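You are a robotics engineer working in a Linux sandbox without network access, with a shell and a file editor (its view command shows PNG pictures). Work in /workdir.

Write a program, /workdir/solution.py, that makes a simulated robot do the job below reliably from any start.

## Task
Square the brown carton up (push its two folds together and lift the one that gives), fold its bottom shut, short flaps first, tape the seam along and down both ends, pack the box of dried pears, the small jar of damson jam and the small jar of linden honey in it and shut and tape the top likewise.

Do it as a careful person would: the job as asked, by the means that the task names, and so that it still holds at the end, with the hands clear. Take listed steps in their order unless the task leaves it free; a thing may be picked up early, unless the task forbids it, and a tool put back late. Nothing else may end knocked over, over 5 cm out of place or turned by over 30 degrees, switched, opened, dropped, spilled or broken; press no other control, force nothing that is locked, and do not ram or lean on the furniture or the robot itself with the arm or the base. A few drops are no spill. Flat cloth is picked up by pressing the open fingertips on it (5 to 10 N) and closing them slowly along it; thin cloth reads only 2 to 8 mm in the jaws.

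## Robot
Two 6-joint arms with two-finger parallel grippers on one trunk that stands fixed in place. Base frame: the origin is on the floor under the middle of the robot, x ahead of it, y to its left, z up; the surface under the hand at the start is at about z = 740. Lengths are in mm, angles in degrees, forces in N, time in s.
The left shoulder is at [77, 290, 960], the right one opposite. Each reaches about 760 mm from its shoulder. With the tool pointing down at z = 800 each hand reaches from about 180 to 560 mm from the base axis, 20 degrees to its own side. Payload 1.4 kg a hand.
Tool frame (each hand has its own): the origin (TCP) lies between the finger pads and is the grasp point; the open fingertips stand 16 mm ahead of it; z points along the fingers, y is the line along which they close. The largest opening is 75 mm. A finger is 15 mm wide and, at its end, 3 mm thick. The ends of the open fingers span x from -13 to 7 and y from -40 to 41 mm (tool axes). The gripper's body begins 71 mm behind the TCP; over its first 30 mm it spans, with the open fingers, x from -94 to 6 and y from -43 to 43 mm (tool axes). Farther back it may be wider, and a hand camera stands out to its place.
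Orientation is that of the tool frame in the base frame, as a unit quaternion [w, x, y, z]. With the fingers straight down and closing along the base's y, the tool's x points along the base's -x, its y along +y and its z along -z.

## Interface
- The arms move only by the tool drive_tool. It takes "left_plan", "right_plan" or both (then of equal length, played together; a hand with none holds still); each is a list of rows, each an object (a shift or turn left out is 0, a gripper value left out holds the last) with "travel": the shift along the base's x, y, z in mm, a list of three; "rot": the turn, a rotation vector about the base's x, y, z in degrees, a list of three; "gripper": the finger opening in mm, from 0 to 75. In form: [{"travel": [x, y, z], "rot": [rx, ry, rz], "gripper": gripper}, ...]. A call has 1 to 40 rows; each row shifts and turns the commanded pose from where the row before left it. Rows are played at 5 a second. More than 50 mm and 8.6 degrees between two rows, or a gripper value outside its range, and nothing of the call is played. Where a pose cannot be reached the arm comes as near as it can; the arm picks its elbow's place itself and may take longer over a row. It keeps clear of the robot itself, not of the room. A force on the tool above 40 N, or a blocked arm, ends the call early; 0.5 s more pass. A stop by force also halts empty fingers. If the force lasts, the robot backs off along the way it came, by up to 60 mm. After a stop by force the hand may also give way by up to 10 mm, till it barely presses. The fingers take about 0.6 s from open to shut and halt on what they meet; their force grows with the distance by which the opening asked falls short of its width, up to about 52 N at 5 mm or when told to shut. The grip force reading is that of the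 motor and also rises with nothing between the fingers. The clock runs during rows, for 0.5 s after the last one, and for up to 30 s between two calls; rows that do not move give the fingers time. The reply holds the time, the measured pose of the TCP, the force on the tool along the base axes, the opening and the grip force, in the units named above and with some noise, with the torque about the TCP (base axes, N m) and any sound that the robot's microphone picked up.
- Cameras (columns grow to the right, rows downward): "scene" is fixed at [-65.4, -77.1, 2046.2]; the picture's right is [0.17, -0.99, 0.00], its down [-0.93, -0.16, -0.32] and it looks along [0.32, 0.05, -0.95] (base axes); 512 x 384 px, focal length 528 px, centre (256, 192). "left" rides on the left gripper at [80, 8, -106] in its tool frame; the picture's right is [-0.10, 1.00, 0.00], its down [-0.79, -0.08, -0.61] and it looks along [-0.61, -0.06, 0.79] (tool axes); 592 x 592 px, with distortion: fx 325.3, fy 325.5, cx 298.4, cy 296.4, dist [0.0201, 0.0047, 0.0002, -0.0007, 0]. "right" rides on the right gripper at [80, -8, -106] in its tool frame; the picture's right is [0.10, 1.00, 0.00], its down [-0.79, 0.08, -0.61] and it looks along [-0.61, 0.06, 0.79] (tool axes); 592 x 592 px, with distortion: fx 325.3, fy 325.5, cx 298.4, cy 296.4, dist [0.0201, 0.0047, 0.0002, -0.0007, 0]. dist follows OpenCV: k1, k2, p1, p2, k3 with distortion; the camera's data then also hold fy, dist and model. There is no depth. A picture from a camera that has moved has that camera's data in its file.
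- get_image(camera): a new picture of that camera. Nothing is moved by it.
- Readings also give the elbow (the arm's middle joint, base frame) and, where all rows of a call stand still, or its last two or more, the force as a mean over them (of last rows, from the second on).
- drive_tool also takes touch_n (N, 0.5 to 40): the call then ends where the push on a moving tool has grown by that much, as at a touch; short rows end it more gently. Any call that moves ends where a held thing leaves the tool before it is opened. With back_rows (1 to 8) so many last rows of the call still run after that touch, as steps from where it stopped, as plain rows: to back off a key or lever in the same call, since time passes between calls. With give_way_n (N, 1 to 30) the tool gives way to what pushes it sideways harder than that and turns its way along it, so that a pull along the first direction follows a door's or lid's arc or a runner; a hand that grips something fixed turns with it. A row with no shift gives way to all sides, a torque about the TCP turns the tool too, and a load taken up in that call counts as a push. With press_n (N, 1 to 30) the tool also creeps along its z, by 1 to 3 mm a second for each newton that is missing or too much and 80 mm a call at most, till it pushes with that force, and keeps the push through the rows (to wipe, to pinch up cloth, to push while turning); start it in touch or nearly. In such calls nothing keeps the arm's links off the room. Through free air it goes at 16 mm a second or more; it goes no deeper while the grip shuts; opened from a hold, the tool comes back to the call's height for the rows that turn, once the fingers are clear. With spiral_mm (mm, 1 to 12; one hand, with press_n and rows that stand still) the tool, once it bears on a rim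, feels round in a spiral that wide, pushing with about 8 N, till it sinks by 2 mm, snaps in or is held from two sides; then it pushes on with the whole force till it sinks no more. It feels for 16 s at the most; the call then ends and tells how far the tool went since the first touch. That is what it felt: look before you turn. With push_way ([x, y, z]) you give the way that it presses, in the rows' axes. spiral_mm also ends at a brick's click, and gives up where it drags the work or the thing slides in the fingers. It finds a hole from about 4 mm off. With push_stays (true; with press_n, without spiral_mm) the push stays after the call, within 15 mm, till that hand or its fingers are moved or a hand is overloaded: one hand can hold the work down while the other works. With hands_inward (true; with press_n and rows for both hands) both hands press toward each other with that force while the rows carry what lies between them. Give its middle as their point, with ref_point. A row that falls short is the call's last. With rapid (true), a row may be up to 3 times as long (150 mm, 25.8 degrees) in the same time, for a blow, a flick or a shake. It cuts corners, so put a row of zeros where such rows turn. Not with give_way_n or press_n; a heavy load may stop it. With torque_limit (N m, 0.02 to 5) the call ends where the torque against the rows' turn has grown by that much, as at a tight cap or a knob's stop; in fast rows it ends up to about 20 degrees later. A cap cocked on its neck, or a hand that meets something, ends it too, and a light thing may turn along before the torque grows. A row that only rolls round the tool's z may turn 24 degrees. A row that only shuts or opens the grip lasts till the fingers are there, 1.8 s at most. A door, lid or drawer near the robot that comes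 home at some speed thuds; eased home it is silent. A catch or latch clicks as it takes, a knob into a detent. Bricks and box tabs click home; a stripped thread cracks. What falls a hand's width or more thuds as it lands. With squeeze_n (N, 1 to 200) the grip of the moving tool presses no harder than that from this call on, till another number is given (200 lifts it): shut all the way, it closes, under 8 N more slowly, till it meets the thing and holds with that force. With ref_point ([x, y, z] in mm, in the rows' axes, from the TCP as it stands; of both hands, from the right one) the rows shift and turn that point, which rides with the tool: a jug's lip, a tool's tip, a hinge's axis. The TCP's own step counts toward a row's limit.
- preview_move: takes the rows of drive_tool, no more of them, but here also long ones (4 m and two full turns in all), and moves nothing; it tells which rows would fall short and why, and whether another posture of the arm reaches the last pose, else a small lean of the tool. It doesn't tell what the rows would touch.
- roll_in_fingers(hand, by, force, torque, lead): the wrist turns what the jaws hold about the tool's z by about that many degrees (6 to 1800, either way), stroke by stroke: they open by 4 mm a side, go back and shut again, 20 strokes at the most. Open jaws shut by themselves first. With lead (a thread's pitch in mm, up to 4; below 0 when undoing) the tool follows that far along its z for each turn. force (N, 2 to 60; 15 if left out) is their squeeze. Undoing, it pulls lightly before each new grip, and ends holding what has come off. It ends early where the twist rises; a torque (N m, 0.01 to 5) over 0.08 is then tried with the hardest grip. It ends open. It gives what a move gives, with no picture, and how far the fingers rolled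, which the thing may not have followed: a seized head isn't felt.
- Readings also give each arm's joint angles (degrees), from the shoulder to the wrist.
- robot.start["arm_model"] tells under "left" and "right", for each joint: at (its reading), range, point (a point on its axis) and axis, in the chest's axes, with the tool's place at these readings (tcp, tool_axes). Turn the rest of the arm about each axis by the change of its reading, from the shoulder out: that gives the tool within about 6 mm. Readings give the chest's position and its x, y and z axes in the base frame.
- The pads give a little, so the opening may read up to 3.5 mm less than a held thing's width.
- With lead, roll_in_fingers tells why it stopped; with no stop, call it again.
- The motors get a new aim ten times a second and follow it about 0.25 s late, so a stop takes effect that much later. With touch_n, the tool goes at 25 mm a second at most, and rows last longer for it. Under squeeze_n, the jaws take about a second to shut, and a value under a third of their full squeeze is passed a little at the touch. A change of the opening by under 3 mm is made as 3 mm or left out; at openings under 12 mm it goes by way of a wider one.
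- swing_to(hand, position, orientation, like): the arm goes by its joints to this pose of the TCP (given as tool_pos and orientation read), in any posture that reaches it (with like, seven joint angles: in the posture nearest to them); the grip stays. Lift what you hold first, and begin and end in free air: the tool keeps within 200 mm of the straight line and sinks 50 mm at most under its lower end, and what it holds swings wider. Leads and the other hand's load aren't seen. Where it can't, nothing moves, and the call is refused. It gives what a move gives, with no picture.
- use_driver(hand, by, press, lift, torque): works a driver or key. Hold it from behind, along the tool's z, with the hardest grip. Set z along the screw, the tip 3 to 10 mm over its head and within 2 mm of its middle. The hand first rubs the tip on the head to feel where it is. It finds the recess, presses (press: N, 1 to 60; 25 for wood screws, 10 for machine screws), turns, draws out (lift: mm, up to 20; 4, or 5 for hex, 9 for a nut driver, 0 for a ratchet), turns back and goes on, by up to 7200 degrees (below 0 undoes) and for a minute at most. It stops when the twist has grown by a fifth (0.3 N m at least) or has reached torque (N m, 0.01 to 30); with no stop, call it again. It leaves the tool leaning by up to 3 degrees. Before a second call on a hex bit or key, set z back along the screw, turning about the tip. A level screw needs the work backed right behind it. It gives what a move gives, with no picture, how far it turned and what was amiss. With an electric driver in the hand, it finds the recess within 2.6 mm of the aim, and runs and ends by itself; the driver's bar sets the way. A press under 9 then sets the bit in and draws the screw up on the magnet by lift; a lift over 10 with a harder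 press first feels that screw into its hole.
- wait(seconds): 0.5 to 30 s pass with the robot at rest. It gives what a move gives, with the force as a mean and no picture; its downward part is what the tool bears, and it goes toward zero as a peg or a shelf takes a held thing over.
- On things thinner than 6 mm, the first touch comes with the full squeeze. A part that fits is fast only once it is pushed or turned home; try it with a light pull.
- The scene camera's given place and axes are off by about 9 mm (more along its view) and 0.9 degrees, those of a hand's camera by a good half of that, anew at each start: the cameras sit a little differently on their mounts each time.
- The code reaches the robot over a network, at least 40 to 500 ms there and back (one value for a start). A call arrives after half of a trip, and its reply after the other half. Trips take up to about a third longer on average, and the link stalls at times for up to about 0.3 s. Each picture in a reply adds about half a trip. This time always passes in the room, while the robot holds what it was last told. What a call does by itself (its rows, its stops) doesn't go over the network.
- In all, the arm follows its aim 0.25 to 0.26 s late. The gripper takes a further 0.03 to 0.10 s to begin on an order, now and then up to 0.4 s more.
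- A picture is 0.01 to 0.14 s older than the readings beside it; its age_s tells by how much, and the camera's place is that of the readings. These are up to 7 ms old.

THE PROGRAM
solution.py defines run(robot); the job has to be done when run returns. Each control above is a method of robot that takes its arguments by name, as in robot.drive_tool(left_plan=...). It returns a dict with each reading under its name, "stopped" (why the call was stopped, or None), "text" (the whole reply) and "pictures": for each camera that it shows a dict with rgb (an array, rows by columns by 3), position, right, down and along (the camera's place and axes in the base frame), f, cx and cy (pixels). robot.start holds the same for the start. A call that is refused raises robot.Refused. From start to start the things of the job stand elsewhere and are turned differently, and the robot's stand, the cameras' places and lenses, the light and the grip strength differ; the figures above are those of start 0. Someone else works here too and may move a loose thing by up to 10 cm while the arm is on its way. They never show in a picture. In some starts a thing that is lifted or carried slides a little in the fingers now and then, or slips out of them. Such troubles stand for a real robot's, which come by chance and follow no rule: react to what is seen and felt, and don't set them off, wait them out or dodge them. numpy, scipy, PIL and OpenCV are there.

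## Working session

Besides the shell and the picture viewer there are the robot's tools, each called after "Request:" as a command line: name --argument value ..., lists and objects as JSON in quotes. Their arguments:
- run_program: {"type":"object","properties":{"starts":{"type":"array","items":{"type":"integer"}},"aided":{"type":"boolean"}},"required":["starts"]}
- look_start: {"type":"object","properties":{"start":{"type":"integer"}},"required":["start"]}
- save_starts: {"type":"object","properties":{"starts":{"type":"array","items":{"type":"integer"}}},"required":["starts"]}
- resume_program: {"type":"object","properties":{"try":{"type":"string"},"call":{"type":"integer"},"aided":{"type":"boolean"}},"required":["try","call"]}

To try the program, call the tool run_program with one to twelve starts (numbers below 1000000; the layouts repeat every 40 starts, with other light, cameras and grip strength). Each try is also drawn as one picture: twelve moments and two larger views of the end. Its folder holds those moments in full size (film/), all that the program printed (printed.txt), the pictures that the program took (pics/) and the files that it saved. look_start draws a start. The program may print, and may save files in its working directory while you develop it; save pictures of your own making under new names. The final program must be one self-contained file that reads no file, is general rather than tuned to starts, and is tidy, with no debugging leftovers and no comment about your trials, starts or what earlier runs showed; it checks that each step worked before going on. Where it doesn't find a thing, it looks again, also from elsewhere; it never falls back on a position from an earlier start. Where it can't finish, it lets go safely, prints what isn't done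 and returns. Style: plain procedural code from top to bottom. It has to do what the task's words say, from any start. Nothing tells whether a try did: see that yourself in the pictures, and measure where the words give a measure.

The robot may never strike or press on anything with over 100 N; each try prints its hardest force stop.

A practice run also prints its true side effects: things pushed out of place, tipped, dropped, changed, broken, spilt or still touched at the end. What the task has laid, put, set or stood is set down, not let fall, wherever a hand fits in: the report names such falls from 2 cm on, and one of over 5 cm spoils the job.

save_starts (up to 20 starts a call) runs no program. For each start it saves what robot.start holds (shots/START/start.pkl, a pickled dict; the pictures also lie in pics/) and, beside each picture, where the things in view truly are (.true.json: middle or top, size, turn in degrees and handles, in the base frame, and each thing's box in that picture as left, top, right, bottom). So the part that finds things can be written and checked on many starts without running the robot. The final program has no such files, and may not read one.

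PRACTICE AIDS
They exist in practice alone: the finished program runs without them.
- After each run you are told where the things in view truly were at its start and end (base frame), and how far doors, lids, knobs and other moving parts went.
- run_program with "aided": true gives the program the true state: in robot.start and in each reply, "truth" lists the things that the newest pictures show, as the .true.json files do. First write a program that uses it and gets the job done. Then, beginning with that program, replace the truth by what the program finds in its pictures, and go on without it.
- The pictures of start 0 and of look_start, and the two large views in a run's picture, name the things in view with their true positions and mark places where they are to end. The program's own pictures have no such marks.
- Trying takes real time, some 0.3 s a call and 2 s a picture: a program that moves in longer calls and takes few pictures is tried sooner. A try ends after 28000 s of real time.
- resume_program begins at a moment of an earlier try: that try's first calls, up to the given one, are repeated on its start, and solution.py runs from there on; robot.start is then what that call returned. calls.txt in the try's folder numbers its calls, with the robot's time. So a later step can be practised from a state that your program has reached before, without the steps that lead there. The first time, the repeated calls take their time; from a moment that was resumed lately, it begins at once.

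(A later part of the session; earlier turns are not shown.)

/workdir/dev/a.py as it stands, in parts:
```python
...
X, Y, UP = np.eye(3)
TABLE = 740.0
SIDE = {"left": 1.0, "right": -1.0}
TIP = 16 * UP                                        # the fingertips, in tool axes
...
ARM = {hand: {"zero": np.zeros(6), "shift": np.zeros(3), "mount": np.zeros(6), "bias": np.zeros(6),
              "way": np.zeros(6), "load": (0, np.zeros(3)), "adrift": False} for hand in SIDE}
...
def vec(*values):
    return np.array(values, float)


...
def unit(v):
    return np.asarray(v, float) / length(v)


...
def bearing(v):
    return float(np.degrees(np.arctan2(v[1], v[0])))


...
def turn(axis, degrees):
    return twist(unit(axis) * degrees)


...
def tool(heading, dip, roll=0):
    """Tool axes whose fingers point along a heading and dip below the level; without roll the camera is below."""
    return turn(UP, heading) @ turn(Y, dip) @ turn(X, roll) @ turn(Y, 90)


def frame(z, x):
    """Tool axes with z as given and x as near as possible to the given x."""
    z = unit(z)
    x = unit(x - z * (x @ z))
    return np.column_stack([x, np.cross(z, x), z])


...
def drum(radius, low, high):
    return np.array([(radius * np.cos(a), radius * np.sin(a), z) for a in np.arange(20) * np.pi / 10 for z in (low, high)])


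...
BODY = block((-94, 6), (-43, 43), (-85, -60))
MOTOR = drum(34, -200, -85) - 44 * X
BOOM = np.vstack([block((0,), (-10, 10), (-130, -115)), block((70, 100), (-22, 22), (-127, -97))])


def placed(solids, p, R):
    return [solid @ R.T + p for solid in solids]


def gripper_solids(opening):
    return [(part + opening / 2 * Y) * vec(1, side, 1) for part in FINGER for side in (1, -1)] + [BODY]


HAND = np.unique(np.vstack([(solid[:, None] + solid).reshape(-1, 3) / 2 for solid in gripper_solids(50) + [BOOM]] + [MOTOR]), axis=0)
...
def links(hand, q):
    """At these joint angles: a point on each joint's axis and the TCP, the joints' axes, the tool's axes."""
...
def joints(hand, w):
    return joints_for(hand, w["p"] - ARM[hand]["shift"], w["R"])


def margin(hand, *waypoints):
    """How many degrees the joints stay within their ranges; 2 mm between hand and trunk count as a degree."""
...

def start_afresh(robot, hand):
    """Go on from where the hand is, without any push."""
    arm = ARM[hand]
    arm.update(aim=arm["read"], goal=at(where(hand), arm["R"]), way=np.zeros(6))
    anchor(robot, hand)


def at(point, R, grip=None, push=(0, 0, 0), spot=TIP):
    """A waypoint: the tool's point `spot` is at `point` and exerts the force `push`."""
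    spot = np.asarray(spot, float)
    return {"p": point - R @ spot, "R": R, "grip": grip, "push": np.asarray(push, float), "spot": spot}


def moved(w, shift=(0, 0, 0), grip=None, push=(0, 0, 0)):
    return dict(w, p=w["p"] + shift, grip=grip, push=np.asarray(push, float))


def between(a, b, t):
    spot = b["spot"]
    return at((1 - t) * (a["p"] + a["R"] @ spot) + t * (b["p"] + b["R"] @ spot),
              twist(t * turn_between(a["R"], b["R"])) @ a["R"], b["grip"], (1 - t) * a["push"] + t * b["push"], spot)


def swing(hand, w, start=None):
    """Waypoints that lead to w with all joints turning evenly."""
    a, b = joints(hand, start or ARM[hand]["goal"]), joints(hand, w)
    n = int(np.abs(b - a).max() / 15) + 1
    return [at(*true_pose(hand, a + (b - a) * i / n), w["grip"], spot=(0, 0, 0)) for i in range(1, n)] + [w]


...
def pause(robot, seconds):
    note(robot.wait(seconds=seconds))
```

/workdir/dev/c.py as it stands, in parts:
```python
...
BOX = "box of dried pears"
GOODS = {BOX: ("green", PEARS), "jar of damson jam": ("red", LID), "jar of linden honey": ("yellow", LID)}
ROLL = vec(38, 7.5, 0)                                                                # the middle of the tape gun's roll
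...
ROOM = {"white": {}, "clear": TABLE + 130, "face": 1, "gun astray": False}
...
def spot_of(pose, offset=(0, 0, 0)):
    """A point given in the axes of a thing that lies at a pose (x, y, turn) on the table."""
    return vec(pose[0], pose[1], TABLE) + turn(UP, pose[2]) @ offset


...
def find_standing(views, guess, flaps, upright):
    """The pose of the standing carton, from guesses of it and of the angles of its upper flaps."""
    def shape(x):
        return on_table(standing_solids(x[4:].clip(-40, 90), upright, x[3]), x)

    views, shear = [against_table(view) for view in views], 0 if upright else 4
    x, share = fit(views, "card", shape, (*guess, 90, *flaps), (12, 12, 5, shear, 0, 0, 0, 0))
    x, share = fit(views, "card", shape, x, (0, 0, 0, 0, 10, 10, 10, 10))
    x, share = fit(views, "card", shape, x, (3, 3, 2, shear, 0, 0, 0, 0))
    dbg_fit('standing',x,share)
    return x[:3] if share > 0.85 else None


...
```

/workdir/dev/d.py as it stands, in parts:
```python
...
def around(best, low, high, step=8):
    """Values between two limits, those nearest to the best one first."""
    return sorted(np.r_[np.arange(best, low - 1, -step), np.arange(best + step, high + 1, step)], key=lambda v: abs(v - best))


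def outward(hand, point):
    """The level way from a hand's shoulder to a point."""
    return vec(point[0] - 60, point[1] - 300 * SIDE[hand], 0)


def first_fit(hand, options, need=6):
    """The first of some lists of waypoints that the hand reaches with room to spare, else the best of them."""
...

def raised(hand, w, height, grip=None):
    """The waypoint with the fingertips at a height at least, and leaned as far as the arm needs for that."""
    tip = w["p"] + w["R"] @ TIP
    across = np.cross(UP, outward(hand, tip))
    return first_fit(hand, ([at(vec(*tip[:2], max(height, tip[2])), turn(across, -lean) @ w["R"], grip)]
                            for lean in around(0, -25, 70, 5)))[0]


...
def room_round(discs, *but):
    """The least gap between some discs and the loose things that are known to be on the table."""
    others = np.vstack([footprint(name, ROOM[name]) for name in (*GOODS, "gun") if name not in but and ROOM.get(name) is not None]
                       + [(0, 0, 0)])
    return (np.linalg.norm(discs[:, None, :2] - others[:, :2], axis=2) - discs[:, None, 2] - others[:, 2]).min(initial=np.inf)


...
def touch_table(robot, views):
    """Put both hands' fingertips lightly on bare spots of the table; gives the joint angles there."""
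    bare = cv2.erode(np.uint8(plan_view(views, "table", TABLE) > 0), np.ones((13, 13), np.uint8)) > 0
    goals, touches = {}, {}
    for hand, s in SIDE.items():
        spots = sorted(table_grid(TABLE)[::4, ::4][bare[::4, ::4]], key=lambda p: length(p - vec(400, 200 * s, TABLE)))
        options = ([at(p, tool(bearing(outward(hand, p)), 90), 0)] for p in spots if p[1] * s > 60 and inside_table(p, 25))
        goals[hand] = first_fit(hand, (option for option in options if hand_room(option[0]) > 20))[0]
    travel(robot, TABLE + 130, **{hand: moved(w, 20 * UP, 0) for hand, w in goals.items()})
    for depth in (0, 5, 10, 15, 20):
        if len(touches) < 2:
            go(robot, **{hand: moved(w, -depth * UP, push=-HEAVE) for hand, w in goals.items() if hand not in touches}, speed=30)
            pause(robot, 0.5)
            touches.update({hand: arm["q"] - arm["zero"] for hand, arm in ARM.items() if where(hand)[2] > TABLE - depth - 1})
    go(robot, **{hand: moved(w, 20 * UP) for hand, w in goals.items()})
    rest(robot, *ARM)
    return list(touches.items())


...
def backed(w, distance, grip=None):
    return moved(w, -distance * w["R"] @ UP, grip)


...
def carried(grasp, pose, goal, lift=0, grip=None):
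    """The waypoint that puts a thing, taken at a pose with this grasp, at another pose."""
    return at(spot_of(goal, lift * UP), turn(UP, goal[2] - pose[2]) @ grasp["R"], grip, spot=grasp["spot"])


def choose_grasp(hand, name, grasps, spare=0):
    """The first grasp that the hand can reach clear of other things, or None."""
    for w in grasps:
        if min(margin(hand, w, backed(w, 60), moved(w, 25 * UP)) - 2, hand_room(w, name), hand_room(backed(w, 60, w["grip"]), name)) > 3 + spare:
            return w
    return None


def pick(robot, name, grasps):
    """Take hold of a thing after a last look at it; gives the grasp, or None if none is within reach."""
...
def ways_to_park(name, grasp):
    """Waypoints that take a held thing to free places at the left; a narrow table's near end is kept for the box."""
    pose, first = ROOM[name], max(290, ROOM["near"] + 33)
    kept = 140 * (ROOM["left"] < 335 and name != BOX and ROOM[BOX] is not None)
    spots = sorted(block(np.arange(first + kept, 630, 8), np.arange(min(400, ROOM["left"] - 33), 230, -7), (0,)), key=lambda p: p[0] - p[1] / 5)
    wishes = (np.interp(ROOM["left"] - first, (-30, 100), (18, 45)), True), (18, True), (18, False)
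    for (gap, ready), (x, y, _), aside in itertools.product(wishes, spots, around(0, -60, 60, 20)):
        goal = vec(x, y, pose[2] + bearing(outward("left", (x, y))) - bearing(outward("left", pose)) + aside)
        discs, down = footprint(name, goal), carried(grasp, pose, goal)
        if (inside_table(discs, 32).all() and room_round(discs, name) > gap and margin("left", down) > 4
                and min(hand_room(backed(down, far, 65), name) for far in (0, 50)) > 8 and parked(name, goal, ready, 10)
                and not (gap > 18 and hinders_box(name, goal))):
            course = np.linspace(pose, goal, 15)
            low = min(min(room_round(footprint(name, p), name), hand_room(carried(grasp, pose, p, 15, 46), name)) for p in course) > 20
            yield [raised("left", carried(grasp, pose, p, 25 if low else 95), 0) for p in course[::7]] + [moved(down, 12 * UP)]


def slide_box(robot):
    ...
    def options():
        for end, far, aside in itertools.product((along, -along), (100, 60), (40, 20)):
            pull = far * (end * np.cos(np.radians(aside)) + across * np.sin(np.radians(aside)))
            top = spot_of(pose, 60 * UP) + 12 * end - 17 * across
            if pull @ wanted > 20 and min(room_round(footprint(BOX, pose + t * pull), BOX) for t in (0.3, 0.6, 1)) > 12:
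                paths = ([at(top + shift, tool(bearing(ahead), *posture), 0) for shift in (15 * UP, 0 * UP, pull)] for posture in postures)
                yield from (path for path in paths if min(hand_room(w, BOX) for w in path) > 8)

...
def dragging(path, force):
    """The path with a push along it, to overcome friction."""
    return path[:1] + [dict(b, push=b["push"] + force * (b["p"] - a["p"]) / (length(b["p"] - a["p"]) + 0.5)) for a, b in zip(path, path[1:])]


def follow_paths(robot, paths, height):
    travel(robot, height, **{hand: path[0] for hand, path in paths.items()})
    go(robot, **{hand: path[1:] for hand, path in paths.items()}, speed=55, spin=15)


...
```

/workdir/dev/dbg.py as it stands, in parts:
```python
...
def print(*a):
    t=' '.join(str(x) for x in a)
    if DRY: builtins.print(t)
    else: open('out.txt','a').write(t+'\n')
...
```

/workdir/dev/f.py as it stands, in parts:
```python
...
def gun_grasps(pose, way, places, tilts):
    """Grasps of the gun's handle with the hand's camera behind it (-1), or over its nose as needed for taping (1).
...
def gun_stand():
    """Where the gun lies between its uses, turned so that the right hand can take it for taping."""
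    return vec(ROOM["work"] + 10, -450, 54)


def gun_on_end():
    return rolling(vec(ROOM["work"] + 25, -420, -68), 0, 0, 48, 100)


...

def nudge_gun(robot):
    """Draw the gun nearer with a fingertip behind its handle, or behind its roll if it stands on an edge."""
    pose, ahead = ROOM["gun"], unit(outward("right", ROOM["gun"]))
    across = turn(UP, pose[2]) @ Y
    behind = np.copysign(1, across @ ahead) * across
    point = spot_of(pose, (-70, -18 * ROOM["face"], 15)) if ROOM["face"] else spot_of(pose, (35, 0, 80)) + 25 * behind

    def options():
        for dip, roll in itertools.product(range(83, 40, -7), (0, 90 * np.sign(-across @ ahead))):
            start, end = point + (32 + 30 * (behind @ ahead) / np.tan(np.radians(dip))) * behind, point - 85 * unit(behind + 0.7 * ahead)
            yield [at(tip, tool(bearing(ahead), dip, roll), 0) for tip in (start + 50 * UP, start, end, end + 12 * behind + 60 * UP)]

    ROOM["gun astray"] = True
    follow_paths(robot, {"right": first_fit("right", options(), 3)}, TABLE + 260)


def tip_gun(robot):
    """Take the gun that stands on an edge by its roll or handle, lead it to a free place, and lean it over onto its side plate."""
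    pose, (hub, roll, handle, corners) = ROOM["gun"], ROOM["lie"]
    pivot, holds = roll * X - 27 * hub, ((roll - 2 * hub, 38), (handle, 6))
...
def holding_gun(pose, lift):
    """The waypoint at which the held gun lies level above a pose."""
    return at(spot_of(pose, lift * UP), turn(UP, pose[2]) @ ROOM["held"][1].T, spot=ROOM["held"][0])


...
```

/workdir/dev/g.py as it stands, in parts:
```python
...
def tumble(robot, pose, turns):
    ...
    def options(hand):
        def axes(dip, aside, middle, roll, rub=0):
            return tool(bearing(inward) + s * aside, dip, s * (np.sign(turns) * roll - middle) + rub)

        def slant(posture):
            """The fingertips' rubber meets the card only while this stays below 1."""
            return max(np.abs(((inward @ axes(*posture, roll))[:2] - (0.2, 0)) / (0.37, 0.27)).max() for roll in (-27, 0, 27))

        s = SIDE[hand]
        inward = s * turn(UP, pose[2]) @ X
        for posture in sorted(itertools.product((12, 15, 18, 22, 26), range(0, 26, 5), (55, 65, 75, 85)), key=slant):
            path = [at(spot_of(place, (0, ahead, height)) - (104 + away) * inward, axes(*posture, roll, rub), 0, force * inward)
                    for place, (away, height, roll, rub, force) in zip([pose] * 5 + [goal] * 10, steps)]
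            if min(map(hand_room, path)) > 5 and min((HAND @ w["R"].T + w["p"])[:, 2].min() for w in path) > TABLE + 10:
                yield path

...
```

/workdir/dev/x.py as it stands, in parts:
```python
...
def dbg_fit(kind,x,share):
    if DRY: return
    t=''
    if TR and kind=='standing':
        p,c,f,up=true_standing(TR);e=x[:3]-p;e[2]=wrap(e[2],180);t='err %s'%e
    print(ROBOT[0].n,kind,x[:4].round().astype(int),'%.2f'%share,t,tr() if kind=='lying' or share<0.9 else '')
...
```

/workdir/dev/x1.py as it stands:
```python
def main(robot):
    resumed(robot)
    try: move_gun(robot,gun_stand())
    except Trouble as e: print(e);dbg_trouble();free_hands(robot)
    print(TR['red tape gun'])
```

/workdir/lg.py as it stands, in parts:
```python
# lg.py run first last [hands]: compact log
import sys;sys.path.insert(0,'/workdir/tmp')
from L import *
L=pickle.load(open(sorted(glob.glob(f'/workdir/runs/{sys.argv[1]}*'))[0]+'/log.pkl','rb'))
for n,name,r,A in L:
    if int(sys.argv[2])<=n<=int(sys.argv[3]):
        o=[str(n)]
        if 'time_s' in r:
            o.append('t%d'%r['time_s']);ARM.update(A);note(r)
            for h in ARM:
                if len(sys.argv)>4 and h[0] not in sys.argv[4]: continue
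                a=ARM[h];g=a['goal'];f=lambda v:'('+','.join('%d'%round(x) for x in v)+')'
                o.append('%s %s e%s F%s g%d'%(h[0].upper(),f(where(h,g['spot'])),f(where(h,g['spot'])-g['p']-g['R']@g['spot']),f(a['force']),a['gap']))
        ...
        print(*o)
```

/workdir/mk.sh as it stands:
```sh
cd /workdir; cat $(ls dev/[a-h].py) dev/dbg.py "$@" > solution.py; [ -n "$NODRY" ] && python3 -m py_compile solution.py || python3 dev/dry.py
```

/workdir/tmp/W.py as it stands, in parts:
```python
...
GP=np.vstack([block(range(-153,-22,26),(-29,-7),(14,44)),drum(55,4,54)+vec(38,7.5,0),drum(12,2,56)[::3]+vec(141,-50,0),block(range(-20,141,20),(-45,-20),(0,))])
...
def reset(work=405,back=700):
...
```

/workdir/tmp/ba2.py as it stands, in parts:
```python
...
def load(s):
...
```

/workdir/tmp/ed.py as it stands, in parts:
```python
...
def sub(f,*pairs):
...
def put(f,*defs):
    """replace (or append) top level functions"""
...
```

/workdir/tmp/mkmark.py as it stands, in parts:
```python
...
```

View /workdir/tmp/m.png

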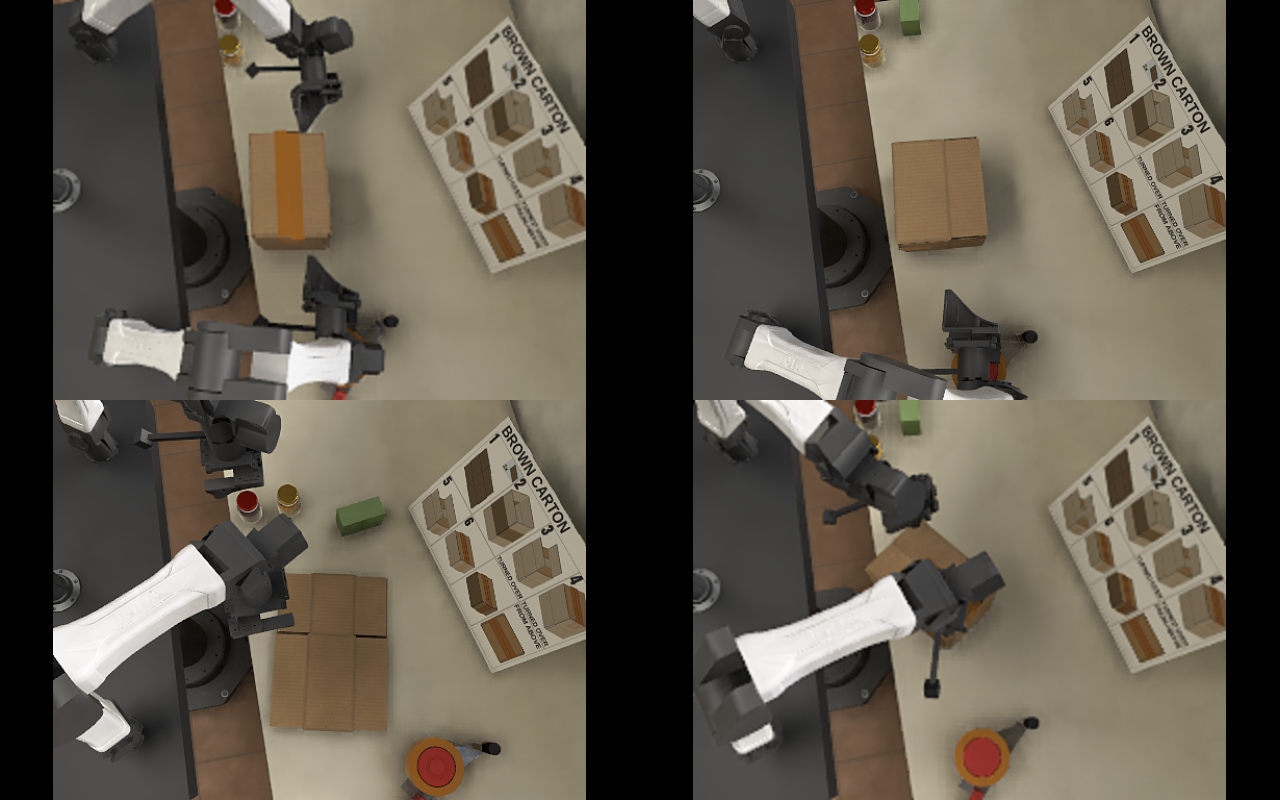

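```bash
cd /workdir && grep -n "hand_room" dev/[a-h].py | cut -c1-60; cd tmp; python3 - <<'E'
from ed import *
sub('a','''def placed(solids''','''def placed(solids''',
'''MOTOR = drum(34, -200, -85) - 44 * X
''','''MOTOR = drum(34, -200, -85) - 44 * X
WRIST = drum(33, 45, 90)                             # the motor that stands out along the fifth joint's axis
''',
'''                start_afresh(robot, hand)
            if not (let_go''','''                start_afresh(robot, hand)
            if let_go:
                pause(robot, 1.5)
            if not (let_go''')
put('d','''
def hand_room(hand, w, but=None):
    """The least gap between the low parts of a hand at a waypoint and the loose things, of which the gun is the lowest."""
    pivots, axes, _ = links(hand, joints(hand, w))
    points = np.vstack(placed(gripper_solids(w["grip"] or 0) + [BOOM, MOTOR, (MOTOR[::2] + MOTOR[1::2]) / 2], w["p"], w["R"])
                       + placed([WRIST], pivots[4], frame(SIDE[hand] * axes[4], axes[3])))
    discs, height = points * vec(1, 1, 0) + 4 * UP, points[:, 2] - TABLE
    return min(room_round(discs[height < 66], but), room_round(discs[height < 80], but, "gun"))
''','''
def raised(hand, w, height, grip=None):
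    """The waypoint with the fingertips at a height at least, and leaned as far as the arm needs for that."""
    tip, wrist = w["p"] + w["R"] @ TIP, links(hand, joints(hand, w))[0][4]
    return first_fit(hand, ([at(vec(*tip[:2], max(height, tip[2])), turn(np.cross(UP, outward(hand, point)), -lean) @ w["R"], grip)]
                            for point in (tip, wrist) for lean in around(0, -25, 70, 5)))[0]
''','''
def choose_grasp(hand, name, grasps, spare=0):
    """The first grasp that the hand can reach clear of other things, or None."""
    for w in grasps:
        way_in = w, backed(w, 60, w["grip"])
        if margin(hand, *way_in, moved(w, 25 * UP)) > 5 + spare and min(hand_room(hand, step, name) for step in way_in) > 3 + spare:
            return w
    return None
''')
sub('d','hand_room(option[0])','hand_room(hand, option[0])','hand_room(backed(down','hand_room("left", backed(down','hand_room(carried(','hand_room("left", carried(','hand_room(w, BOX)','hand_room("left", w, BOX)')
sub('g','min(map(hand_room, path)) > 5 and min((HAND @ w["R"].T + w["p"])[:, 2].min() for w in path) > TABLE + 10','all(hand_room(hand, w) > 5 and (HAND @ w["R"].T + w["p"])[:, 2].min() > TABLE + 10 for w in path)')
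sub('c','''    dbg_fit('standing',x,share)
    return x[:3] if share > 0.85 else None''','''    dbg_fit('standing',x,share)
    return x[:3] if share > 0.85 - 0.08 * min(2, sum(("carried", name) in ROOM for name in GOODS)) else None''',
'''"""The pose of the standing carton, from guesses of it and of the angles of its upper flaps."""''','''"""The pose of the standing carton, from guesses of it and of its upper flaps' angles; packed goods hide some card."""')
E
grep -n "hand_room" ../dev/e.py ../dev/f.py; cat t75.py; sed -n '/^10[0-9] /,/^11[3-9] /p' ../runs/089_start9/out.txt | cut -c1-150; head -1 ../runs/089_start9/out.txt; cd ..; python3 lg.py 089_start9 108 114 l | cut -c1-120
```

```text
dev/d.py:123:def hand_room(w, but=None):
dev/d.py:137:        goals[hand] = first_fit(hand, (option f
dev/d.py:230:        if min(margin(hand, w, backed(w, 60), m
dev/d.py:311:                and min(hand_room(backed(down, 
dev/d.py:314:            low = min(min(room_round(footprint(
dev/d.py:332:                yield from (path for path in pa
dev/g.py:27:            if min(map(hand_room, path)) > 5 and
from W import *
import L
def fp(r,P,h):
    for hand,p in P.items():
        a=np.array([np.degrees(np.arcsin(unit(w['push'])@w['R'][:,:2])) for w in p[3:11]]);OUT.append('%3d%3d%3d'%(a[:,0].min(),a[:,0].max(),abs(a[:,1]).max()))
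L.follow_paths=fp
for work in (415,):
 for turns,dx in ((2,-6),(1,10)):
  for yaw in (-102,-95,-88):
    OUT=[]
    for y in (-105,-88,-70):
        reset(work,work+142);ROOM['gun']=gun_stand();ROOM[BOX]=vec(work+40,228,0);ROOM['jar of damson jam']=vec(work+130,228,0);ROOM['jar of linden honey']=vec(work-50,228,0)
        try: tumble(None,vec(work+dx,y,yaw),turns)
        except Trouble as e: OUT+=[str(e)[4:13]]*2
        OUT.append('|')
    print(work,turns,'%4d'%yaw,*OUT)
{'near': 140, 'left': 364, 'right': -800, 'back': 613, 'work': 415} [ 391.5 -620.1    3. ]
108 t189 L (408,65,743) e(1,-4,1) F(-3,6,4) g0 C[411, -35, 743] -87 t1
109 t190 L (407,65,743) e(0,-4,1) F(-3,4,4) g0 C[410, -35, 745] -88 t2
110 t197 L (411,67,744) e(4,-2,2) F(1,2,2) g0 C[407, -45, 750] -88 t4
111 t203 L (412,68,744) e(5,-2,2) F(0,2,1) g0 C[407, -45, 750] -88 t4
112 t208 L (408,102,755) e(3,-2,3) F(2,0,-2) g0 C[408, -37, 742] -87 t0
113 t211 L (415,-8,794) e(1,-4,4) F(2,-1,0) g74 C[408, -37, 742] -87 t0
114 t213 L (415,-5,793) e(1,-2,3) F(2,-2,2) g74 C[408, -37, 742] -87 t0  File "<stdin>", line 40
    '''"""The pose of the standing carton, from guesses of it and of the angles of its upper flaps."""''','''"""The pose of the standing carton, from guesses of it and of its upper flaps' angles; packed goods hide some card."""')
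                                                                                                          ^
SyntaxError: unterminated triple-quoted string literal (detected at line 40)
```

```bash
cd /workdir && cat dev/e.py
```

```text
# ---------------------------------------------------------------- standing the carton up and folding its flaps

HINGE = {False: 171.0, True: 105.0}                  # height of the upper long flaps' folds: bottom up, upright
OPEN, CREASED, FOLDED, SHUT = (0, 0, 0, 0), (0, 25, 0, 25), (50, 88, 50, 88), (90, 90, 90, 90)
ALONG = {1: -52, -1: 30}                             # where along the seam the hands hold the left and right long flap shut


def work_pose():
    """Where the carton stands to be folded and taped: its seam points at the left shoulder."""
    return vec(ROOM["work"], -70, -55)


def stand_up(robot):
    """Pinch the upper bottom flap of the lying tube, lift it onto its far edge and ease it down on its top flaps."""
    pose, goal = square_up(robot), work_pose()
    start, end = spot_of(pose, 121 * Y), spot_of(goal, -73 * Y)

    def arc(tilt, way, dip, lift=0, depth=12, opening=None):
        A = turn(UP, 90 + np.interp(way, (0.3, 1), (pose[2], goal[2])))
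        tip = (1 - way) * start + way * end + A @ turn(Y, tilt) @ vec(depth - 241, 0, 145.5) + lift * UP
        return at(tip, A @ turn(Y, dip) @ frame(X, -Y), opening)

    path = first_fit("right", ([arc(0, 0, dip, 8, -14, 60), arc(0, 0, dip), arc(15, 0.03, dip), arc(30, 0.15, max(dip, 40))]
                               for dip in (35, 42, 49)), 3)
    travel(robot, right=path[0], left=resting("left"))
    go(robot, right=path[1], speed=50, exact=True)
    if grip(robot, "right", 0, 30) < 0.9:
        raise Trouble("the upper flap was not taken hold of")
    go(robot, right=path[2:] + [arc(45, 0.35, 49), arc(56, 0.6, 55, 7), arc(56, 1, 56, 7)], speed=60, spin=20)
    go(robot, right=arc(56, 1, 56, -3), speed=20)
    grip(robot, "right", 13)
    go(robot, right=[arc(tilt, 1, dip, 0, 20) for tilt, dip in ((56, 56), (68, 62), (79, 67), (90, 70))], speed=45)
    grip(robot, "right", 40)
    go(robot, right=backed(ARM["right"]["goal"], 50), speed=60)
    dbg('stood')
    look_standing(robot, False, OPEN, goal)


def look_standing(robot, upright, flaps, guess=None):
    """The pose of the standing carton; the views are kept for further checks."""
    guess = ROOM["carton"] if guess is None else guess
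    for aside in (-20, 0, 20):
        ROOM["views"] = look(robot, spot_of(guess, 0.8 * HINGE[upright] * UP), 420, 56, None, aside, TABLE + HINGE[upright] + 100)
        seen = find_standing(ROOM["views"], guess, flaps, upright)
        if seen is not None:
            ROOM["carton"] = seen
            return seen
    raise Trouble("the carton was not found again")


def shift_carton(robot, upright, flaps, goal, slack=0):
    """Slide the open carton by its right long flap until it stands at a goal; gives its pose."""
    pose, top = look_standing(robot, upright, flaps), HINGE[upright] + 70
    for attempt in range(5):
        error = vec(*(goal - pose)[:2], wrap(goal[2] - pose[2], 180))
        if length(error[:2]) < 13 + slack + 3 * attempt and abs(error[2]) < 4 + slack + attempt:
            return goal - error
        path = first_fit("right", ([at(spot_of(p, (20, -72, top - 24)), tool(p[2] + 180, dip)) for p in np.linspace(goal - error, goal, 6)]
                                   for dip in around(90, 50, 114)), 12)
        travel(robot, TABLE + top + 30, right=moved(path[0], 40 * UP, 50), left=resting("left"))
        go(robot, right=path[0], speed=60, exact=True)
        grip(robot, "right", 0)
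        go(robot, right=dragging(path, upright) + path[-1:], speed=60, spin=20)
        dbg('shifted')
        grip(robot, "right", 40)
        go(robot, right=moved(path[-1], 40 * UP), speed=80)
        pose = look_standing(robot, upright, flaps, goal)
    raise Trouble("the carton could not be slid into place")


def shove_round(robot, course, left_tip):
    """Turn the carton with a finger on either of two opposite walls; it can follow the course only across these walls."""
    face = np.trunc(left_tip / (100, 70, 999))
    outs = [turn(UP, p[2]) @ face for p in course]
    for i, out in enumerate(outs[1:]):
        course[i + 1, :2] = course[i, :2] + 0.3 * out[:2] * ((course[-1] - course[i]) @ out)

    def options(hand):
        s = SIDE[hand]
        spots = [spot_of(p, vec(s, s, 1) * (left_tip + 12 * face)) for p in course]
        for lean, aside in itertools.product(around(0, -16, 40), (40, 25, 10, 0)):
            path = [at(spot, turn(np.cross(outward(hand, spot), UP), lean) @ tool(0.75 * wrap(bearing(out) - 90) + s * aside, 90),
                       0, -2.5 * s * out, -22 * UP) for spot, out in zip(spots, outs)]
            before, after = moved(path[0], 20 * s * outs[0]), moved(path[-1], 15 * s * outs[-1])
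            yield [moved(before, 55 * UP, 0), before] + path + [moved(path[-1]), after, moved(after, 55 * UP)]

    follow_paths(robot, {hand: first_fit(hand, options(hand)) for hand in ARM}, TABLE + left_tip[2] + 40)


def turn_carton(robot, upright, goal):
    """Turn and slide the shut carton until it stands at a goal: by its top while it is empty, else by its walls."""
    pose, top = look_standing(robot, upright, SHUT), HINGE[upright] + BOARD
    for attempt in range(11):
        away, angle = length((goal - pose)[:2]), goal[2] - pose[2]
        if away < 15 + 2 * attempt and abs(angle) < 4 + attempt:
            return pose
        way, by_walls = np.copysign(1, angle), upright and away < 40 and abs(angle) > 4 + attempt
        holds = ((-66 * way, 74), (104, 42 * way)) if by_walls else ((-80, 53), (80, 53))
        tips = [vec(s * along, s * aside, top) for along, aside in holds for s in (1, -1)]
        # The arms keep clear of each other while the left fingertip stays within 62 degrees of the carton's left.
        room, tip = max(((wrap(62 - way * (bearing(tip) + pose[2] - 90) + 53) - 53, tip) for tip in tips), key=lambda option: option[0])
        step = 0 if upright and not by_walls else way * min(abs(angle), room, 70)
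        course = np.linspace(pose, (*goal[:2], pose[2] + step), 7)
        if by_walls:
            shove_round(robot, course, tip)
        else:
            steer(robot, course, tip if step else (90 * turn(UP, -pose[2]) @ Y).clip((-80, -53, top), (80, 53, top)), press=5 + 4 * upright)
        pose = look_standing(robot, upright, SHUT, course[-1])
    raise Trouble("the carton could not be turned")


def crease_short(robot, pose, hinge, end):
    """Bend a short flap in a pinch, as a push on a new fold would shove or flatten the carton."""
    def pinch(angle, reach=44, opening=None, force=0):
        F = turn(UP, pose[2]) @ turn(Y, -end * angle)
        return at(spot_of(pose, (100 * end, -6, hinge - 4)) + F @ vec(2 * end, 0, reach), F @ tool(90, 64), opening, -force * UP)

    travel(robot, TABLE + hinge + 105, right=pinch(0, 95, 45), left=resting("left"))
    go(robot, right=pinch(0), speed=60, exact=True)
    if grip(robot, "right", 0) < 0.9:
        raise Trouble("a short flap was not taken hold of")
    dbg('pinched',ARM['right']['gap'])
    go(robot, right=[pinch(angle, force=3) for angle in (8, 22, 38, 54)], spin=16)
    pause(robot, 4)
    go(robot, right=[pinch(42), pinch(30)], spin=16)
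    grip(robot, "right", 25)
    go(robot, right=pinch(25, 100), speed=70)


def on_short(pose, hinge, end, angle, reach=55, force=0):
    """A fingertip on the outside of the near (-1) or far (1) short flap."""
    F = turn(UP, pose[2]) @ turn(Y, -end * angle)
    more = np.clip(angle / 70, 0, 1)
    R = tool(pose[2] + 112 + 26 * more, 33 + 7 * more, 65 + 37 * more) if end > 0 else tool(pose[2], 38 + 12 * max(more, hinge == HINGE[True]))
    return at(spot_of(pose, (100 * end, -8 - 8 * end, hinge - 4)) + F @ vec(7 * end, 0, reach), R, 0 if end > 0 else 72, -end * force * F @ X)


def on_long(pose, hinge, side, along, angle, force=0, reach=None):
    """A fingertip on the outside of the left (1) or right (-1) long flap."""
    F = turn(UP, pose[2]) @ turn(X, side * angle)
    R = tool(pose[2] - 28, 54 if hinge == HINGE[True] else 38, -20) if side > 0 else tool(pose[2] + 90, 82 - max(angle, 0) / 5, 90)
    tip = vec(0, 8 * side, reach or np.interp(angle, (50, 90), (56, 50)))
    return at(spot_of(pose, (along, 70 * side, hinge)) + F @ tip, R, 0, -side * force * F @ Y)


def astride(pose, hinge, angle, opening, up, inside, force=0, along=-68):
    """The left fingers either side of the left long flap, the inner one on the near short flap."""
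    F = turn(UP, pose[2]) @ turn(X, angle)
    return at(spot_of(pose, (along, 70, hinge)) + F @ vec(0, -inside, up), F @ tool(0, 24), opening, -force * UP, (0, -opening / 2, 16))


def against(holder, w):
    """A step in which one hand pushes while the other holds the carton against it."""
    held = ARM[holder]["goal"]
    return {hand: moved(held, push=held["push"] * UP - 0.8 * w["push"] * (X + Y)) if hand == holder else w for hand in ARM}


def push_long(robot, pose, hinge, side, along, angle, end):
    """Push a long flap on from an angle, never far ahead of where it has got to, and the harder the more it lags."""
    hand, holder = tuple(ARM)[::side]
    force = 2
    for _ in range(16):
        aim = min(angle + 14, end + 8)
        both(robot, against(holder, on_long(pose, hinge, side, along, aim, force)), speed=40)
        _, out, up = turn(UP, -pose[2]) @ (where(hand) - spot_of(pose, (0, 70 * side, hinge)))
        reached = bearing((up, -side * out)) + 8
        if reached > end:
            dbg('pushed',round(force,1))
            return
        angle, force = max(angle, reached), np.clip(force + 0.2 * (aim - reached), 0, 12)
    raise Trouble("a long flap did not fold")


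def fold_shorts(robot, pose, hinge):
    """Fold both short flaps in, and bend the left long flap over their edges in a pinch, to keep them down."""
    def shorts(*how):
        return {"left": on_short(pose, hinge, -1, *how), "right": on_short(pose, hinge, 1, *how)}

    travel(robot, TABLE + hinge + 100, **shorts(-20, 58))
    both(robot, *[shorts(angle, 55, force) for angle, force in ((-3, 0), (20, 0), (45, 3), (80, 4), (110, 4))], speed=40)
    dbg('shorts')
    pause(robot, 3)
    both(robot, shorts(97, 48, 3), speed=40)
    go(robot, left=[on_short(pose, hinge, -1, 60), on_short(pose, hinge, -1, 25, 85), astride(pose, hinge, 0, 50, 90, 14)], speed=80)
    go(robot, left=astride(pose, hinge, 0, 50, 50, 14), speed=60, exact=True)
    go(robot, left=[astride(pose, hinge, *step) for step in ((10, 50, 25, 13), (12, 50, -2, 14, 3), (25, 30, 2, 10, 3), (35, 10, 4, 4, 3),
                                                           (42, 0, 7, 0, 3), (48, 0, 8, 0, 4))], speed=30, spin=12)
    dbg('rolled')
    if ARM["left"]["gap"] < 0.9:
        raise Trouble("the left long flap was not taken hold of")
    pause(robot, 3)


def shut_right(robot, pose, hinge, pinched):
    """Let go of the far short flap and push the right long flap shut, at first across from the left hand if that pinches."""
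    go(robot, right=[on_short(pose, hinge, 1, 70, 48), on_short(pose, hinge, 1, 10, 70)], speed=60)
    travel(robot, TABLE + hinge + 100, right=on_long(pose, hinge, -1, -35 if pinched else ALONG[-1], -20))
    dbg('beside')
    if pinched:
        go(robot, left=astride(pose, hinge, 40, 0, 8, 0, 5), spin=12)
        push_long(robot, pose, hinge, -1, -35, -8, 58)
        go(robot, right=[on_long(pose, hinge, -1, *step) for step in ((-35, 50), (-35, 12), (ALONG[-1], 12))], speed=50)
    push_long(robot, pose, hinge, -1, ALONG[-1], 30 if pinched else -8, 82)
    both(robot, against("left", on_long(pose, hinge, -1, ALONG[-1], 94, 10)), speed=40)
    dbg('right shut')


def fold_flaps(robot, pose, upright, right, left):
    """Press all four flaps shut for a while, going on from the angles that the right and the left long flap have."""
    hinge = HINGE[upright]
    if right > 40 or left > 16:
        path = [on_long(pose, hinge, -1, ALONG[-1], angle, force) if right > 40 else on_short(pose, hinge, 1, angle, 48, force / 3)
                for angle, force in ((20, 0), (50, 0), (75, 4), (95, 10))]
        travel(robot, TABLE + hinge + 100, right=path[0], left=resting("left"))
        go(robot, right=path, speed=40)
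    else:
        fold_shorts(robot, pose, hinge)
        # A taped bottom holds the carton askew, so that the right flap gets past the short ones only once they lie flat.
        if not upright:
            shut_right(robot, pose, hinge, True)
        go(robot, left=astride(pose, hinge, 29, 0, 11, 0), spin=15)
        grip(robot, "left", 24)
        go(robot, left=[astride(pose, hinge, 26, 24, up, 10) for up in (14, 100)], speed=60)
        right, left = 0 if upright else 90, 22
    outside = [on_long(pose, hinge, 1, ALONG[1], left - 22, 0, reach) for reach in (92, 56)]
    travel(robot, TABLE + hinge + 88, False, left=outside[0])
    go(robot, left=outside[1], speed=60)
    dbg('out')
    push_long(robot, pose, hinge, 1, ALONG[1], left - 2, 82)
    both(robot, against("right", on_long(pose, hinge, 1, ALONG[1], 92, 9 if right > 40 else 15)), speed=40)
    dbg('left shut')
    if right <= 40:
        shut_right(robot, pose, hinge, False)
    pause(robot, 6)
    go(robot, **{hand: [on_long(pose, hinge, s, ALONG[s], angle) for angle in (85, 55, 20)] for hand, s in SIDE.items()}, speed=45)


def fold(robot, upright):
    """Fold the flaps that are on top, the short ones first, so that they stay more than half shut."""
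    for end in (1, -1):
        if ("creased", upright, end) not in ROOM:
            crease_short(robot, shift_carton(robot, upright, OPEN, work_pose(), 25), HINGE[upright], end)
            ROOM["creased", upright, end] = True
    if ("begun", upright) not in ROOM:
        pose = shift_carton(robot, upright, CREASED, work_pose())
        ROOM["begun", upright] = True
        fold_flaps(robot, pose, upright, 0, 0)
    for _ in range(3):
        pose = look_standing(robot, upright, FOLDED)
        angles = flap_angles(ROOM["views"], pose, HINGE[upright])
        dbg('flaps',angles)
        if min(angles) > 40:
            return
        fold_flaps(robot, shift_carton(robot, upright, CREASED, work_pose()) if angles[0] < 12 else pose, upright, *angles)
    raise Trouble("the long flaps do not stay folded")
```

```bash
cd /workdir/tmp; cat > e1.py <<'E'
from ed import *
sub('a','''MOTOR = drum(34, -200, -85) - 44 * X
''','''MOTOR = drum(34, -200, -85) - 44 * X
WRIST = drum(33, 45, 90)                             # the motor that stands out along the fifth joint's axis
''',
'''                start_afresh(robot, hand)
            if not (let_go''','''                start_afresh(robot, hand)
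            if let_go:
                pause(robot, 1.5)
            if not (let_go''')
put('d','''
def hand_room(hand, w, but=None):
    """The least gap between the low parts of a hand at a waypoint and the loose things, of which the gun is the lowest."""
    pivots, axes, _ = links(hand, joints(hand, w))
    points = np.vstack(placed(gripper_solids(w["grip"] or 0) + [BOOM, MOTOR, (MOTOR[::2] + MOTOR[1::2]) / 2], w["p"], w["R"])
                       + placed([WRIST], pivots[4], frame(SIDE[hand] * axes[4], axes[3])))
    discs, height = points * vec(1, 1, 0) + 4 * UP, points[:, 2] - TABLE
    return min(room_round(discs[height < 66], but), room_round(discs[height < 80], but, "gun"))
''','''
def raised(hand, w, height, grip=None):
    """The waypoint with the fingertips at a height at least, and leaned as far as the arm needs for that."""
    tip, wrist = w["p"] + w["R"] @ TIP, links(hand, joints(hand, w))[0][4]
    return first_fit(hand, ([at(vec(*tip[:2], max(height, tip[2])), turn(np.cross(UP, outward(hand, point)), -lean) @ w["R"], grip)]
                            for point in (tip, wrist) for lean in around(0, -25, 70, 5)))[0]
''','''
def choose_grasp(hand, name, grasps, spare=0):
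    """The first grasp that the hand can reach clear of other things, or None."""
    for w in grasps:
        way_in = w, backed(w, 60, w["grip"])
        if margin(hand, *way_in, moved(w, 25 * UP)) > 5 + spare and min(hand_room(hand, step, name) for step in way_in) > 3 + spare:
            return w
    return None
''')
sub('d','hand_room(option[0])','hand_room(hand, option[0])','hand_room(backed(down','hand_room("left", backed(down','hand_room(carried(','hand_room("left", carried(','hand_room(w, BOX)','hand_room("left", w, BOX)')
sub('g','min(map(hand_room, path)) > 5 and min((HAND @ w["R"].T + w["p"])[:, 2].min() for w in path) > TABLE + 10','all(hand_room(hand, w) > 5 and (HAND @ w["R"].T + w["p"])[:, 2].min() > TABLE + 10 for w in path)')
sub('c','''    return x[:3] if share > 0.85 else None''','''    return x[:3] if share > 0.85 - 0.08 * min(2, sum(("carried", name) in ROOM for name in GOODS)) else None''',
"from guesses of it and of the angles of its upper flaps.","from guesses of it and of its upper flaps' angles; packed goods hide some card.")
E
python3 e1.py; python3 - <<'E'
from L import *
for d in sorted(glob.glob('../runs/098_*'))+sorted(glob.glob('../runs/089_*')):
    Lg=pickle.load(open(d+'/log.pkl','rb'));o=[]
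    for h in ARM:
      b=[]
      for e in Lg:
        a=e[3][h]
        if 'q' not in a: continue
        P,A,_=links(h,a['q']);W=placed([WRIST],P[4],frame(SIDE[h]*A[4],A[3]))[0];b.append((W[:,2].min(),e[0],W[W[:,2].argmin()].round()))
      o+=[*min(x for x in b if x[1]>250 or x[1]<30)[1:]]+([*min(x for x in b if x[1]<250)[1:]] if h=='left' else [])
    print(d[8:],*o)
g=pickle.load(open('../runs/089_start9/mark_m1.pkl','rb'))[0]['ROOM'];print([g[n] for n in GOODS])
E
python3 t75.py
```

```text
098_start10 435 [533. 192. 845.] 127 [531. 211. 817.] 433 [ 470. -429.  784.]
098_start13 428 [550. 191. 836.] 126 [523. 209. 814.] 430 [ 490. -420.  799.]
098_start14 436 [525. 203. 843.] 136 [504. 213. 820.] 435 [ 484. -426.  783.]
098_start15 431 [538. 258. 830.] 118 [511. 225. 818.] 427 [ 484. -420.  786.]
098_start17 397 [537. 204. 837.] 97 [516. 219. 815.] 399 [ 463. -416.  792.]
098_start18 433 [513. 198. 849.] 128 [522. 225. 821.] 436 [ 500. -425.  784.]
098_start19 442 [540. 193. 836.] 125 [479. 219. 825.] 442 [ 494. -416.  804.]
098_start2 406 [521. 211. 846.] 109 [494. 231. 820.] 406 [ 500. -421.  784.]
098_start20 475 [525. 194. 840.] 166 [504. 217. 822.] 476 [ 471. -428.  782.]
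098_start21 454 [537. 188. 833.] 149 [503. 213. 821.] 454 [ 467. -413.  806.]
098_start23 27 [ 317.  344. 1033.] 146 [518. 222. 816.] 330 [ 424. -565.  889.]
098_start3 421 [542. 197. 840.] 114 [529. 219. 817.] 422 [ 489. -419.  784.]
089_start10 430 [636. 189. 827.] 117 [523. 212. 819.] 411 [ 495. -418.  823.]
089_start12 503 [595. 210. 819.] 120 [509. 222. 822.] 494 [ 518. -404.  821.]
089_start16 27 [ 318.  348. 1031.] 150 [485. 231. 825.] 283 [ 410. -668.  859.]
089_start2 429 [549. 217. 859.] 123 [477. 230. 821.] 430 [ 465. -411.  843.]
089_start22 431 [573. 202. 828.] 120 [494. 205. 827.] 420 [ 515. -410.  833.]
089_start3 27 [ 319.  346. 1034.] 40 [514. 185. 884.] 27 [ 319. -345. 1036.]
089_start44 495 [579. 220. 809.] 180 [502. 233. 817.] 484 [ 528. -416.  844.]
089_start45 455 [600. 205. 817.] 153 [513. 216. 821.] 445 [ 522. -411.  837.]
089_start6 27 [ 317.  345. 1034.] 128 [518. 228. 816.] 275 [ 453. -593.  891.]
089_start7 430 [578. 200. 822.] 123 [483. 220. 826.] 420 [ 524. -417.  837.]
089_start81 452 [597. 214. 815.] 146 [531. 226. 816.] 441 [ 521. -399.  822.]
089_start9 423 [533. 217. 857.] 111 [497. 212. 829.] 414 [ 513. -425.  826.]
[array([286.4, 302.8, 123.6]), array([386.4, 328.1,   0. ]), array([427.2, 235.9,   0. ])]
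415 2 -102  -3  9 12  -5  7 12 |  -3  9 12  -3  9 12 |  -3  9 12  -3  9 12 |
415 2  -95  -3  9 12  -7  5 12 |  -3  9 12  -5  7 12 |  -3  9 12  -3  9 12 |
415 2  -88  -3  9 12  -4 10 15 |  -3  9 12  -4 10 15 |  -3  9 12  -4 10 15 |
415 1 -102  -4 10 15 -11  2 15 | -10  3 14  -7  5 12 | -12  5 18  -5  7 12 |
415 1  -95  -7  5 12  -9  7 17 |  -6 10 17  -4 10 15 |  -6 10 17  -4 10 15 |
415 1  -88  -7  5 12 -12  7 20 |  -9  5 15  -9  7 17 |  -9  5 15  -6 10 17 |
```

```bash
cd /workdir/tmp; cat > e1.py <<'E'
from ed import *
sub('a','drum(33, 45, 90)','drum(27, 45, 82)')
put('f','''
def nudge_gun(robot):
    """Draw the gun nearer with a fingertip on its roll or behind its handle, or behind its roll if it stands on an edge."""
    pose, ahead = ROOM["gun"], unit(outward("right", ROOM["gun"]))
    across, hub = turn(UP, pose[2]) @ Y, spot_of(pose, ROLL * (1, ROOM["face"], 1) + 55 * UP)
    behind, pull = np.copysign(1, across @ ahead) * across, spot_of(gun_stand(), 55 * UP) - hub
    point = spot_of(pose, (-70, -18 * ROOM["face"], 15)) if ROOM["face"] else spot_of(pose, (35, 0, 80)) + 25 * behind

    def options():
        for dip in range(83, 54, -7) if ROOM["face"] else ():
            on, end = (at(hub + 25 * unit(pull) + share * pull, tool(bearing(ahead), dip), 0, -7 * UP) for share in (0, 0.85))
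            yield [moved(on, 30 * UP, 0), *dragging([on, end], 4), moved(end), moved(end, 50 * UP)]
        for dip, roll in itertools.product(range(83, 40, -7), (0, 90 * np.sign(-across @ ahead))):
            start, end = point + (32 + 30 * (behind @ ahead) / np.tan(np.radians(dip))) * behind, point - 85 * unit(behind + 0.7 * ahead)
            yield [at(tip, tool(bearing(ahead), dip, roll), 0) for tip in (start + 50 * UP, start, end, end + 12 * behind + 60 * UP)]

    ROOM["gun astray"] = True
    follow_paths(robot, {"right": first_fit("right", options(), 3)}, TABLE + 260)
''')
E
python3 e1.py; python3 t75.py; python3 mkmark.py 098_start23 416 m4; cd ..; NODRY=1 ./mk.sh dev/x.py dev/x1.py; sed -n 416,418p runs/098_start23/calls.txt | cut -c1-100
```

```text
415 2 -102  -3  9 12  -5  7 12 |  -3  9 12  -3  9 12 |  -3  9 12  -3  9 12 |
415 2  -95  -3  9 12  -5  7 12 |  -3  9 12  -3  9 12 |  -3  9 12  -3  9 12 |
415 2  -88  -3  9 12  -4 10 15 |  -3  9 12  -4 10 15 |  -3  9 12  -4 10 15 |
415 1 -102  -4 10 15 -11  2 15 | -10  3 14  -7  5 12 | -12  5 18  -5  7 12 |
415 1  -95  -7  5 12 -11  2 15 |  -6 10 17  -4 10 15 |  -6 10 17  -7  5 12 |
415 1  -88  -7  5 12  -9  7 17 |  -9  5 15  -9  7 17 |  -9  5 15  -6 10 17 |
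416 852.5 s swing_to
417 853.6 s wait
418 854.5 s swing_to
```

```bash
cd /workdir/tmp; python3 - <<'E'
from L import *
import re
for d in sorted(glob.glob('../runs/098_*'))+sorted(glob.glob('../runs/089_*'))+sorted(glob.glob('../runs/080_*')):
    t=open(d+'/out.txt').read();T=[(int(a),int(b)) for a,b in re.findall(r'(\d+) turns (-?\d)',t)]
    if len(T)<2: continue
    Lg=pickle.load(open(d+'/log.pkl','rb'));o=[];Y_=re.findall(r'tumbled \[\s*(\S+)\s+(\S+)\s+(\S+)',t)
    for (a,k),(b,k2),p in zip(T,T[1:],Y_):
        if k!=1: continue
        o.append('%s %d>%d'%(' '.join(p),k,k2))
        for h in ARM:
            e=next(e for e in Lg if e[0]>a and e[3][h]['p'][2]<860);R=e[3][h]['R'];inw=SIDE[h]*turn(UP,float(p[2]))@X
            A=np.array([np.degrees(np.arcsin(inw@(R@turn(UP,SIDE[h]*r))[:,:2])) for r in(0,27,54)]);o.append('%3d%3d%3d'%(A[:,0].min(),A[:,0].max(),abs(A[:,1]).max()))
    print(d[8:],*o)
E
```

```text
098_start10 419 -90 -98 1>0  -6  5 13  -6  5 13
098_start13 427 -90 -99 1>0  -4  7 13  -6  5 13
098_start14 422 -89 -97 1>0  -4  7 13  -6  5 13
098_start15
098_start17 419 -88 -98 1>0  -4  7 13  -6  5 13
098_start18 422 -91 -95 1>0  -4  7 13  -6  5 12
098_start19 435 -93 -99 1>0  -3  8 13  -6  4 13
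098_start2 420 -90 -95 1>0  -4  7 13  -6  5 13
098_start20 418 -92 -98 1>0  -4  7 13  -6  5 13
098_start21 416 -91 -100 1>0  -3  7 12  -7  4 13
098_start3 421 -92 -95 1>0  -4  7 13  -6  4 13
089_start10 459 -80 -98 1>1 -14  2 20  -1 20 26 460 -77 -101 1>1 -15  1 20  -5 15 23 460 -71 -103 1>1 -10  8 21 -13  3 19 461 -71 -104 1>1 -10  8 21 -14  2 19 462 -63 -107 1>0  -5 14 23  -7  8 17
089_start12 465 -81 -96 1>0  -8  2 12   2 26 30Traceback (most recent call last):
  File "<stdin>", line 11, in <module>
StopIteration
```

```bash
cd /workdir/tmp; cat > t81.py <<'E'
from W import *
import L
for stand in ((10,-450,54),(-5,-550,42),(0,-545,44)):
  for work in (385,415,429):
    reset(work,work+142);ROOM.update({n:None for n in GOODS});p=vec(*stand)+work*X;ROOM['gun']=p;o=[]
    for d in ((0,0,0),(15,15,-7),(-15,15,-7),(15,-15,7)):
        q=p+d;G=gun_grasps(q,1,(-52,),(1,6,-4,11));w=choose_grasp('right','gun',G)
        if w is None: o.append('none');continue
        ROOM['held']=(w['spot'],w['R'].T@turn(UP,q[2]));a=holding_gun(q,30);P=[a]+swing('right',gun_on_end(),a)
        P=[between(x,y,t) for x,y in zip(P,P[1:]) for t in(.5,1)]
        z=[(((GP@ROOM['held'][1].T+ROOM['held'][0])@x['R'].T+x['p'])[:,2]).min()-TABLE for x in P]
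        o.append('%d m%d z%d..%d'%([g is w for g in G].index(True),margin('right',*P),min(z),max(z)))
    print(stand,work,*o,sep=' | ')
E
python3 t81.py; python3 - <<'E'
from ed import *
sub('f','return vec(ROOM["work"] + 10, -450, 54)','return vec(ROOM["work"] - 5, -550, 42)',
"Where the gun lies between its uses, turned so that the right hand can take it for taping.","Where the gun lies between its uses: clear of the work, and turned so that the right hand can take it for taping.",
'spot_of(gun_stand(), 55 * UP) - hub','vec(ROOM["work"] + 10, -470, hub[2]) - hub')
E
python3 t75.py
```

```text
(10, -450, 54) | 385 | 0 m18 z34..47 | 0 m18 z36..53 | 0 m18 z36..51 | 0 m18 z31..47
(10, -450, 54) | 415 | 0 m22 z35..46 | 0 m22 z36..51 | 0 m22 z36..50 | 0 m22 z31..46
(10, -450, 54) | 429 | 0 m23 z35..45 | 0 m23 z36..51 | 0 m23 z36..49 | 0 m23 z31..45
(-5, -550, 42) | 385 | 0 m18 z35..50 | 0 m18 z36..54 | 0 m18 z36..51 | 0 m18 z32..49
(-5, -550, 42) | 415 | 0 m22 z35..48 | 0 m22 z36..51 | 0 m22 z36..50 | 0 m22 z33..47
(-5, -550, 42) | 429 | 0 m23 z35..47 | 0 m23 z36..50 | 0 m23 z36..49 | 0 m23 z33..46
(0, -545, 44) | 385 | 0 m18 z34..49 | 0 m18 z36..52 | 0 m18 z36..51 | 0 m18 z32..49
(0, -545, 44) | 415 | 0 m22 z35..48 | 0 m22 z36..50 | 0 m22 z36..49 | 0 m22 z32..47
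(0, -545, 44) | 429 | 0 m23 z35..47 | 0 m23 z36..50 | 0 m23 z36..49 | 0 m23 z33..46
415 2 -102  -3  9 12  -3  9 12 |  -3  9 12  -3  9 12 |  -3  9 12  -3  9 12 |
415 2  -95  -3  9 12  -3  9 12 |  -3  9 12  -3  9 12 |  -3  9 12  -3  9 12 |
415 2  -88  -3  9 12  -4 10 15 |  -3  9 12  -4 10 15 |  -3  9 12  -4 10 15 |
415 1 -102  -4 10 15  -5  7 12 | -10  3 14  -5  7 12 | -12  5 18  -5  7 12 |
415 1  -95  -7  5 12  -7  5 12 |  -6 10 17  -5  7 12 |  -6 10 17  -5  7 12 |
415 1  -88  -7  5 12  -6 10 17 |  -9  5 15  -4 10 15 |  -9  5 15  -4 10 15 |
```

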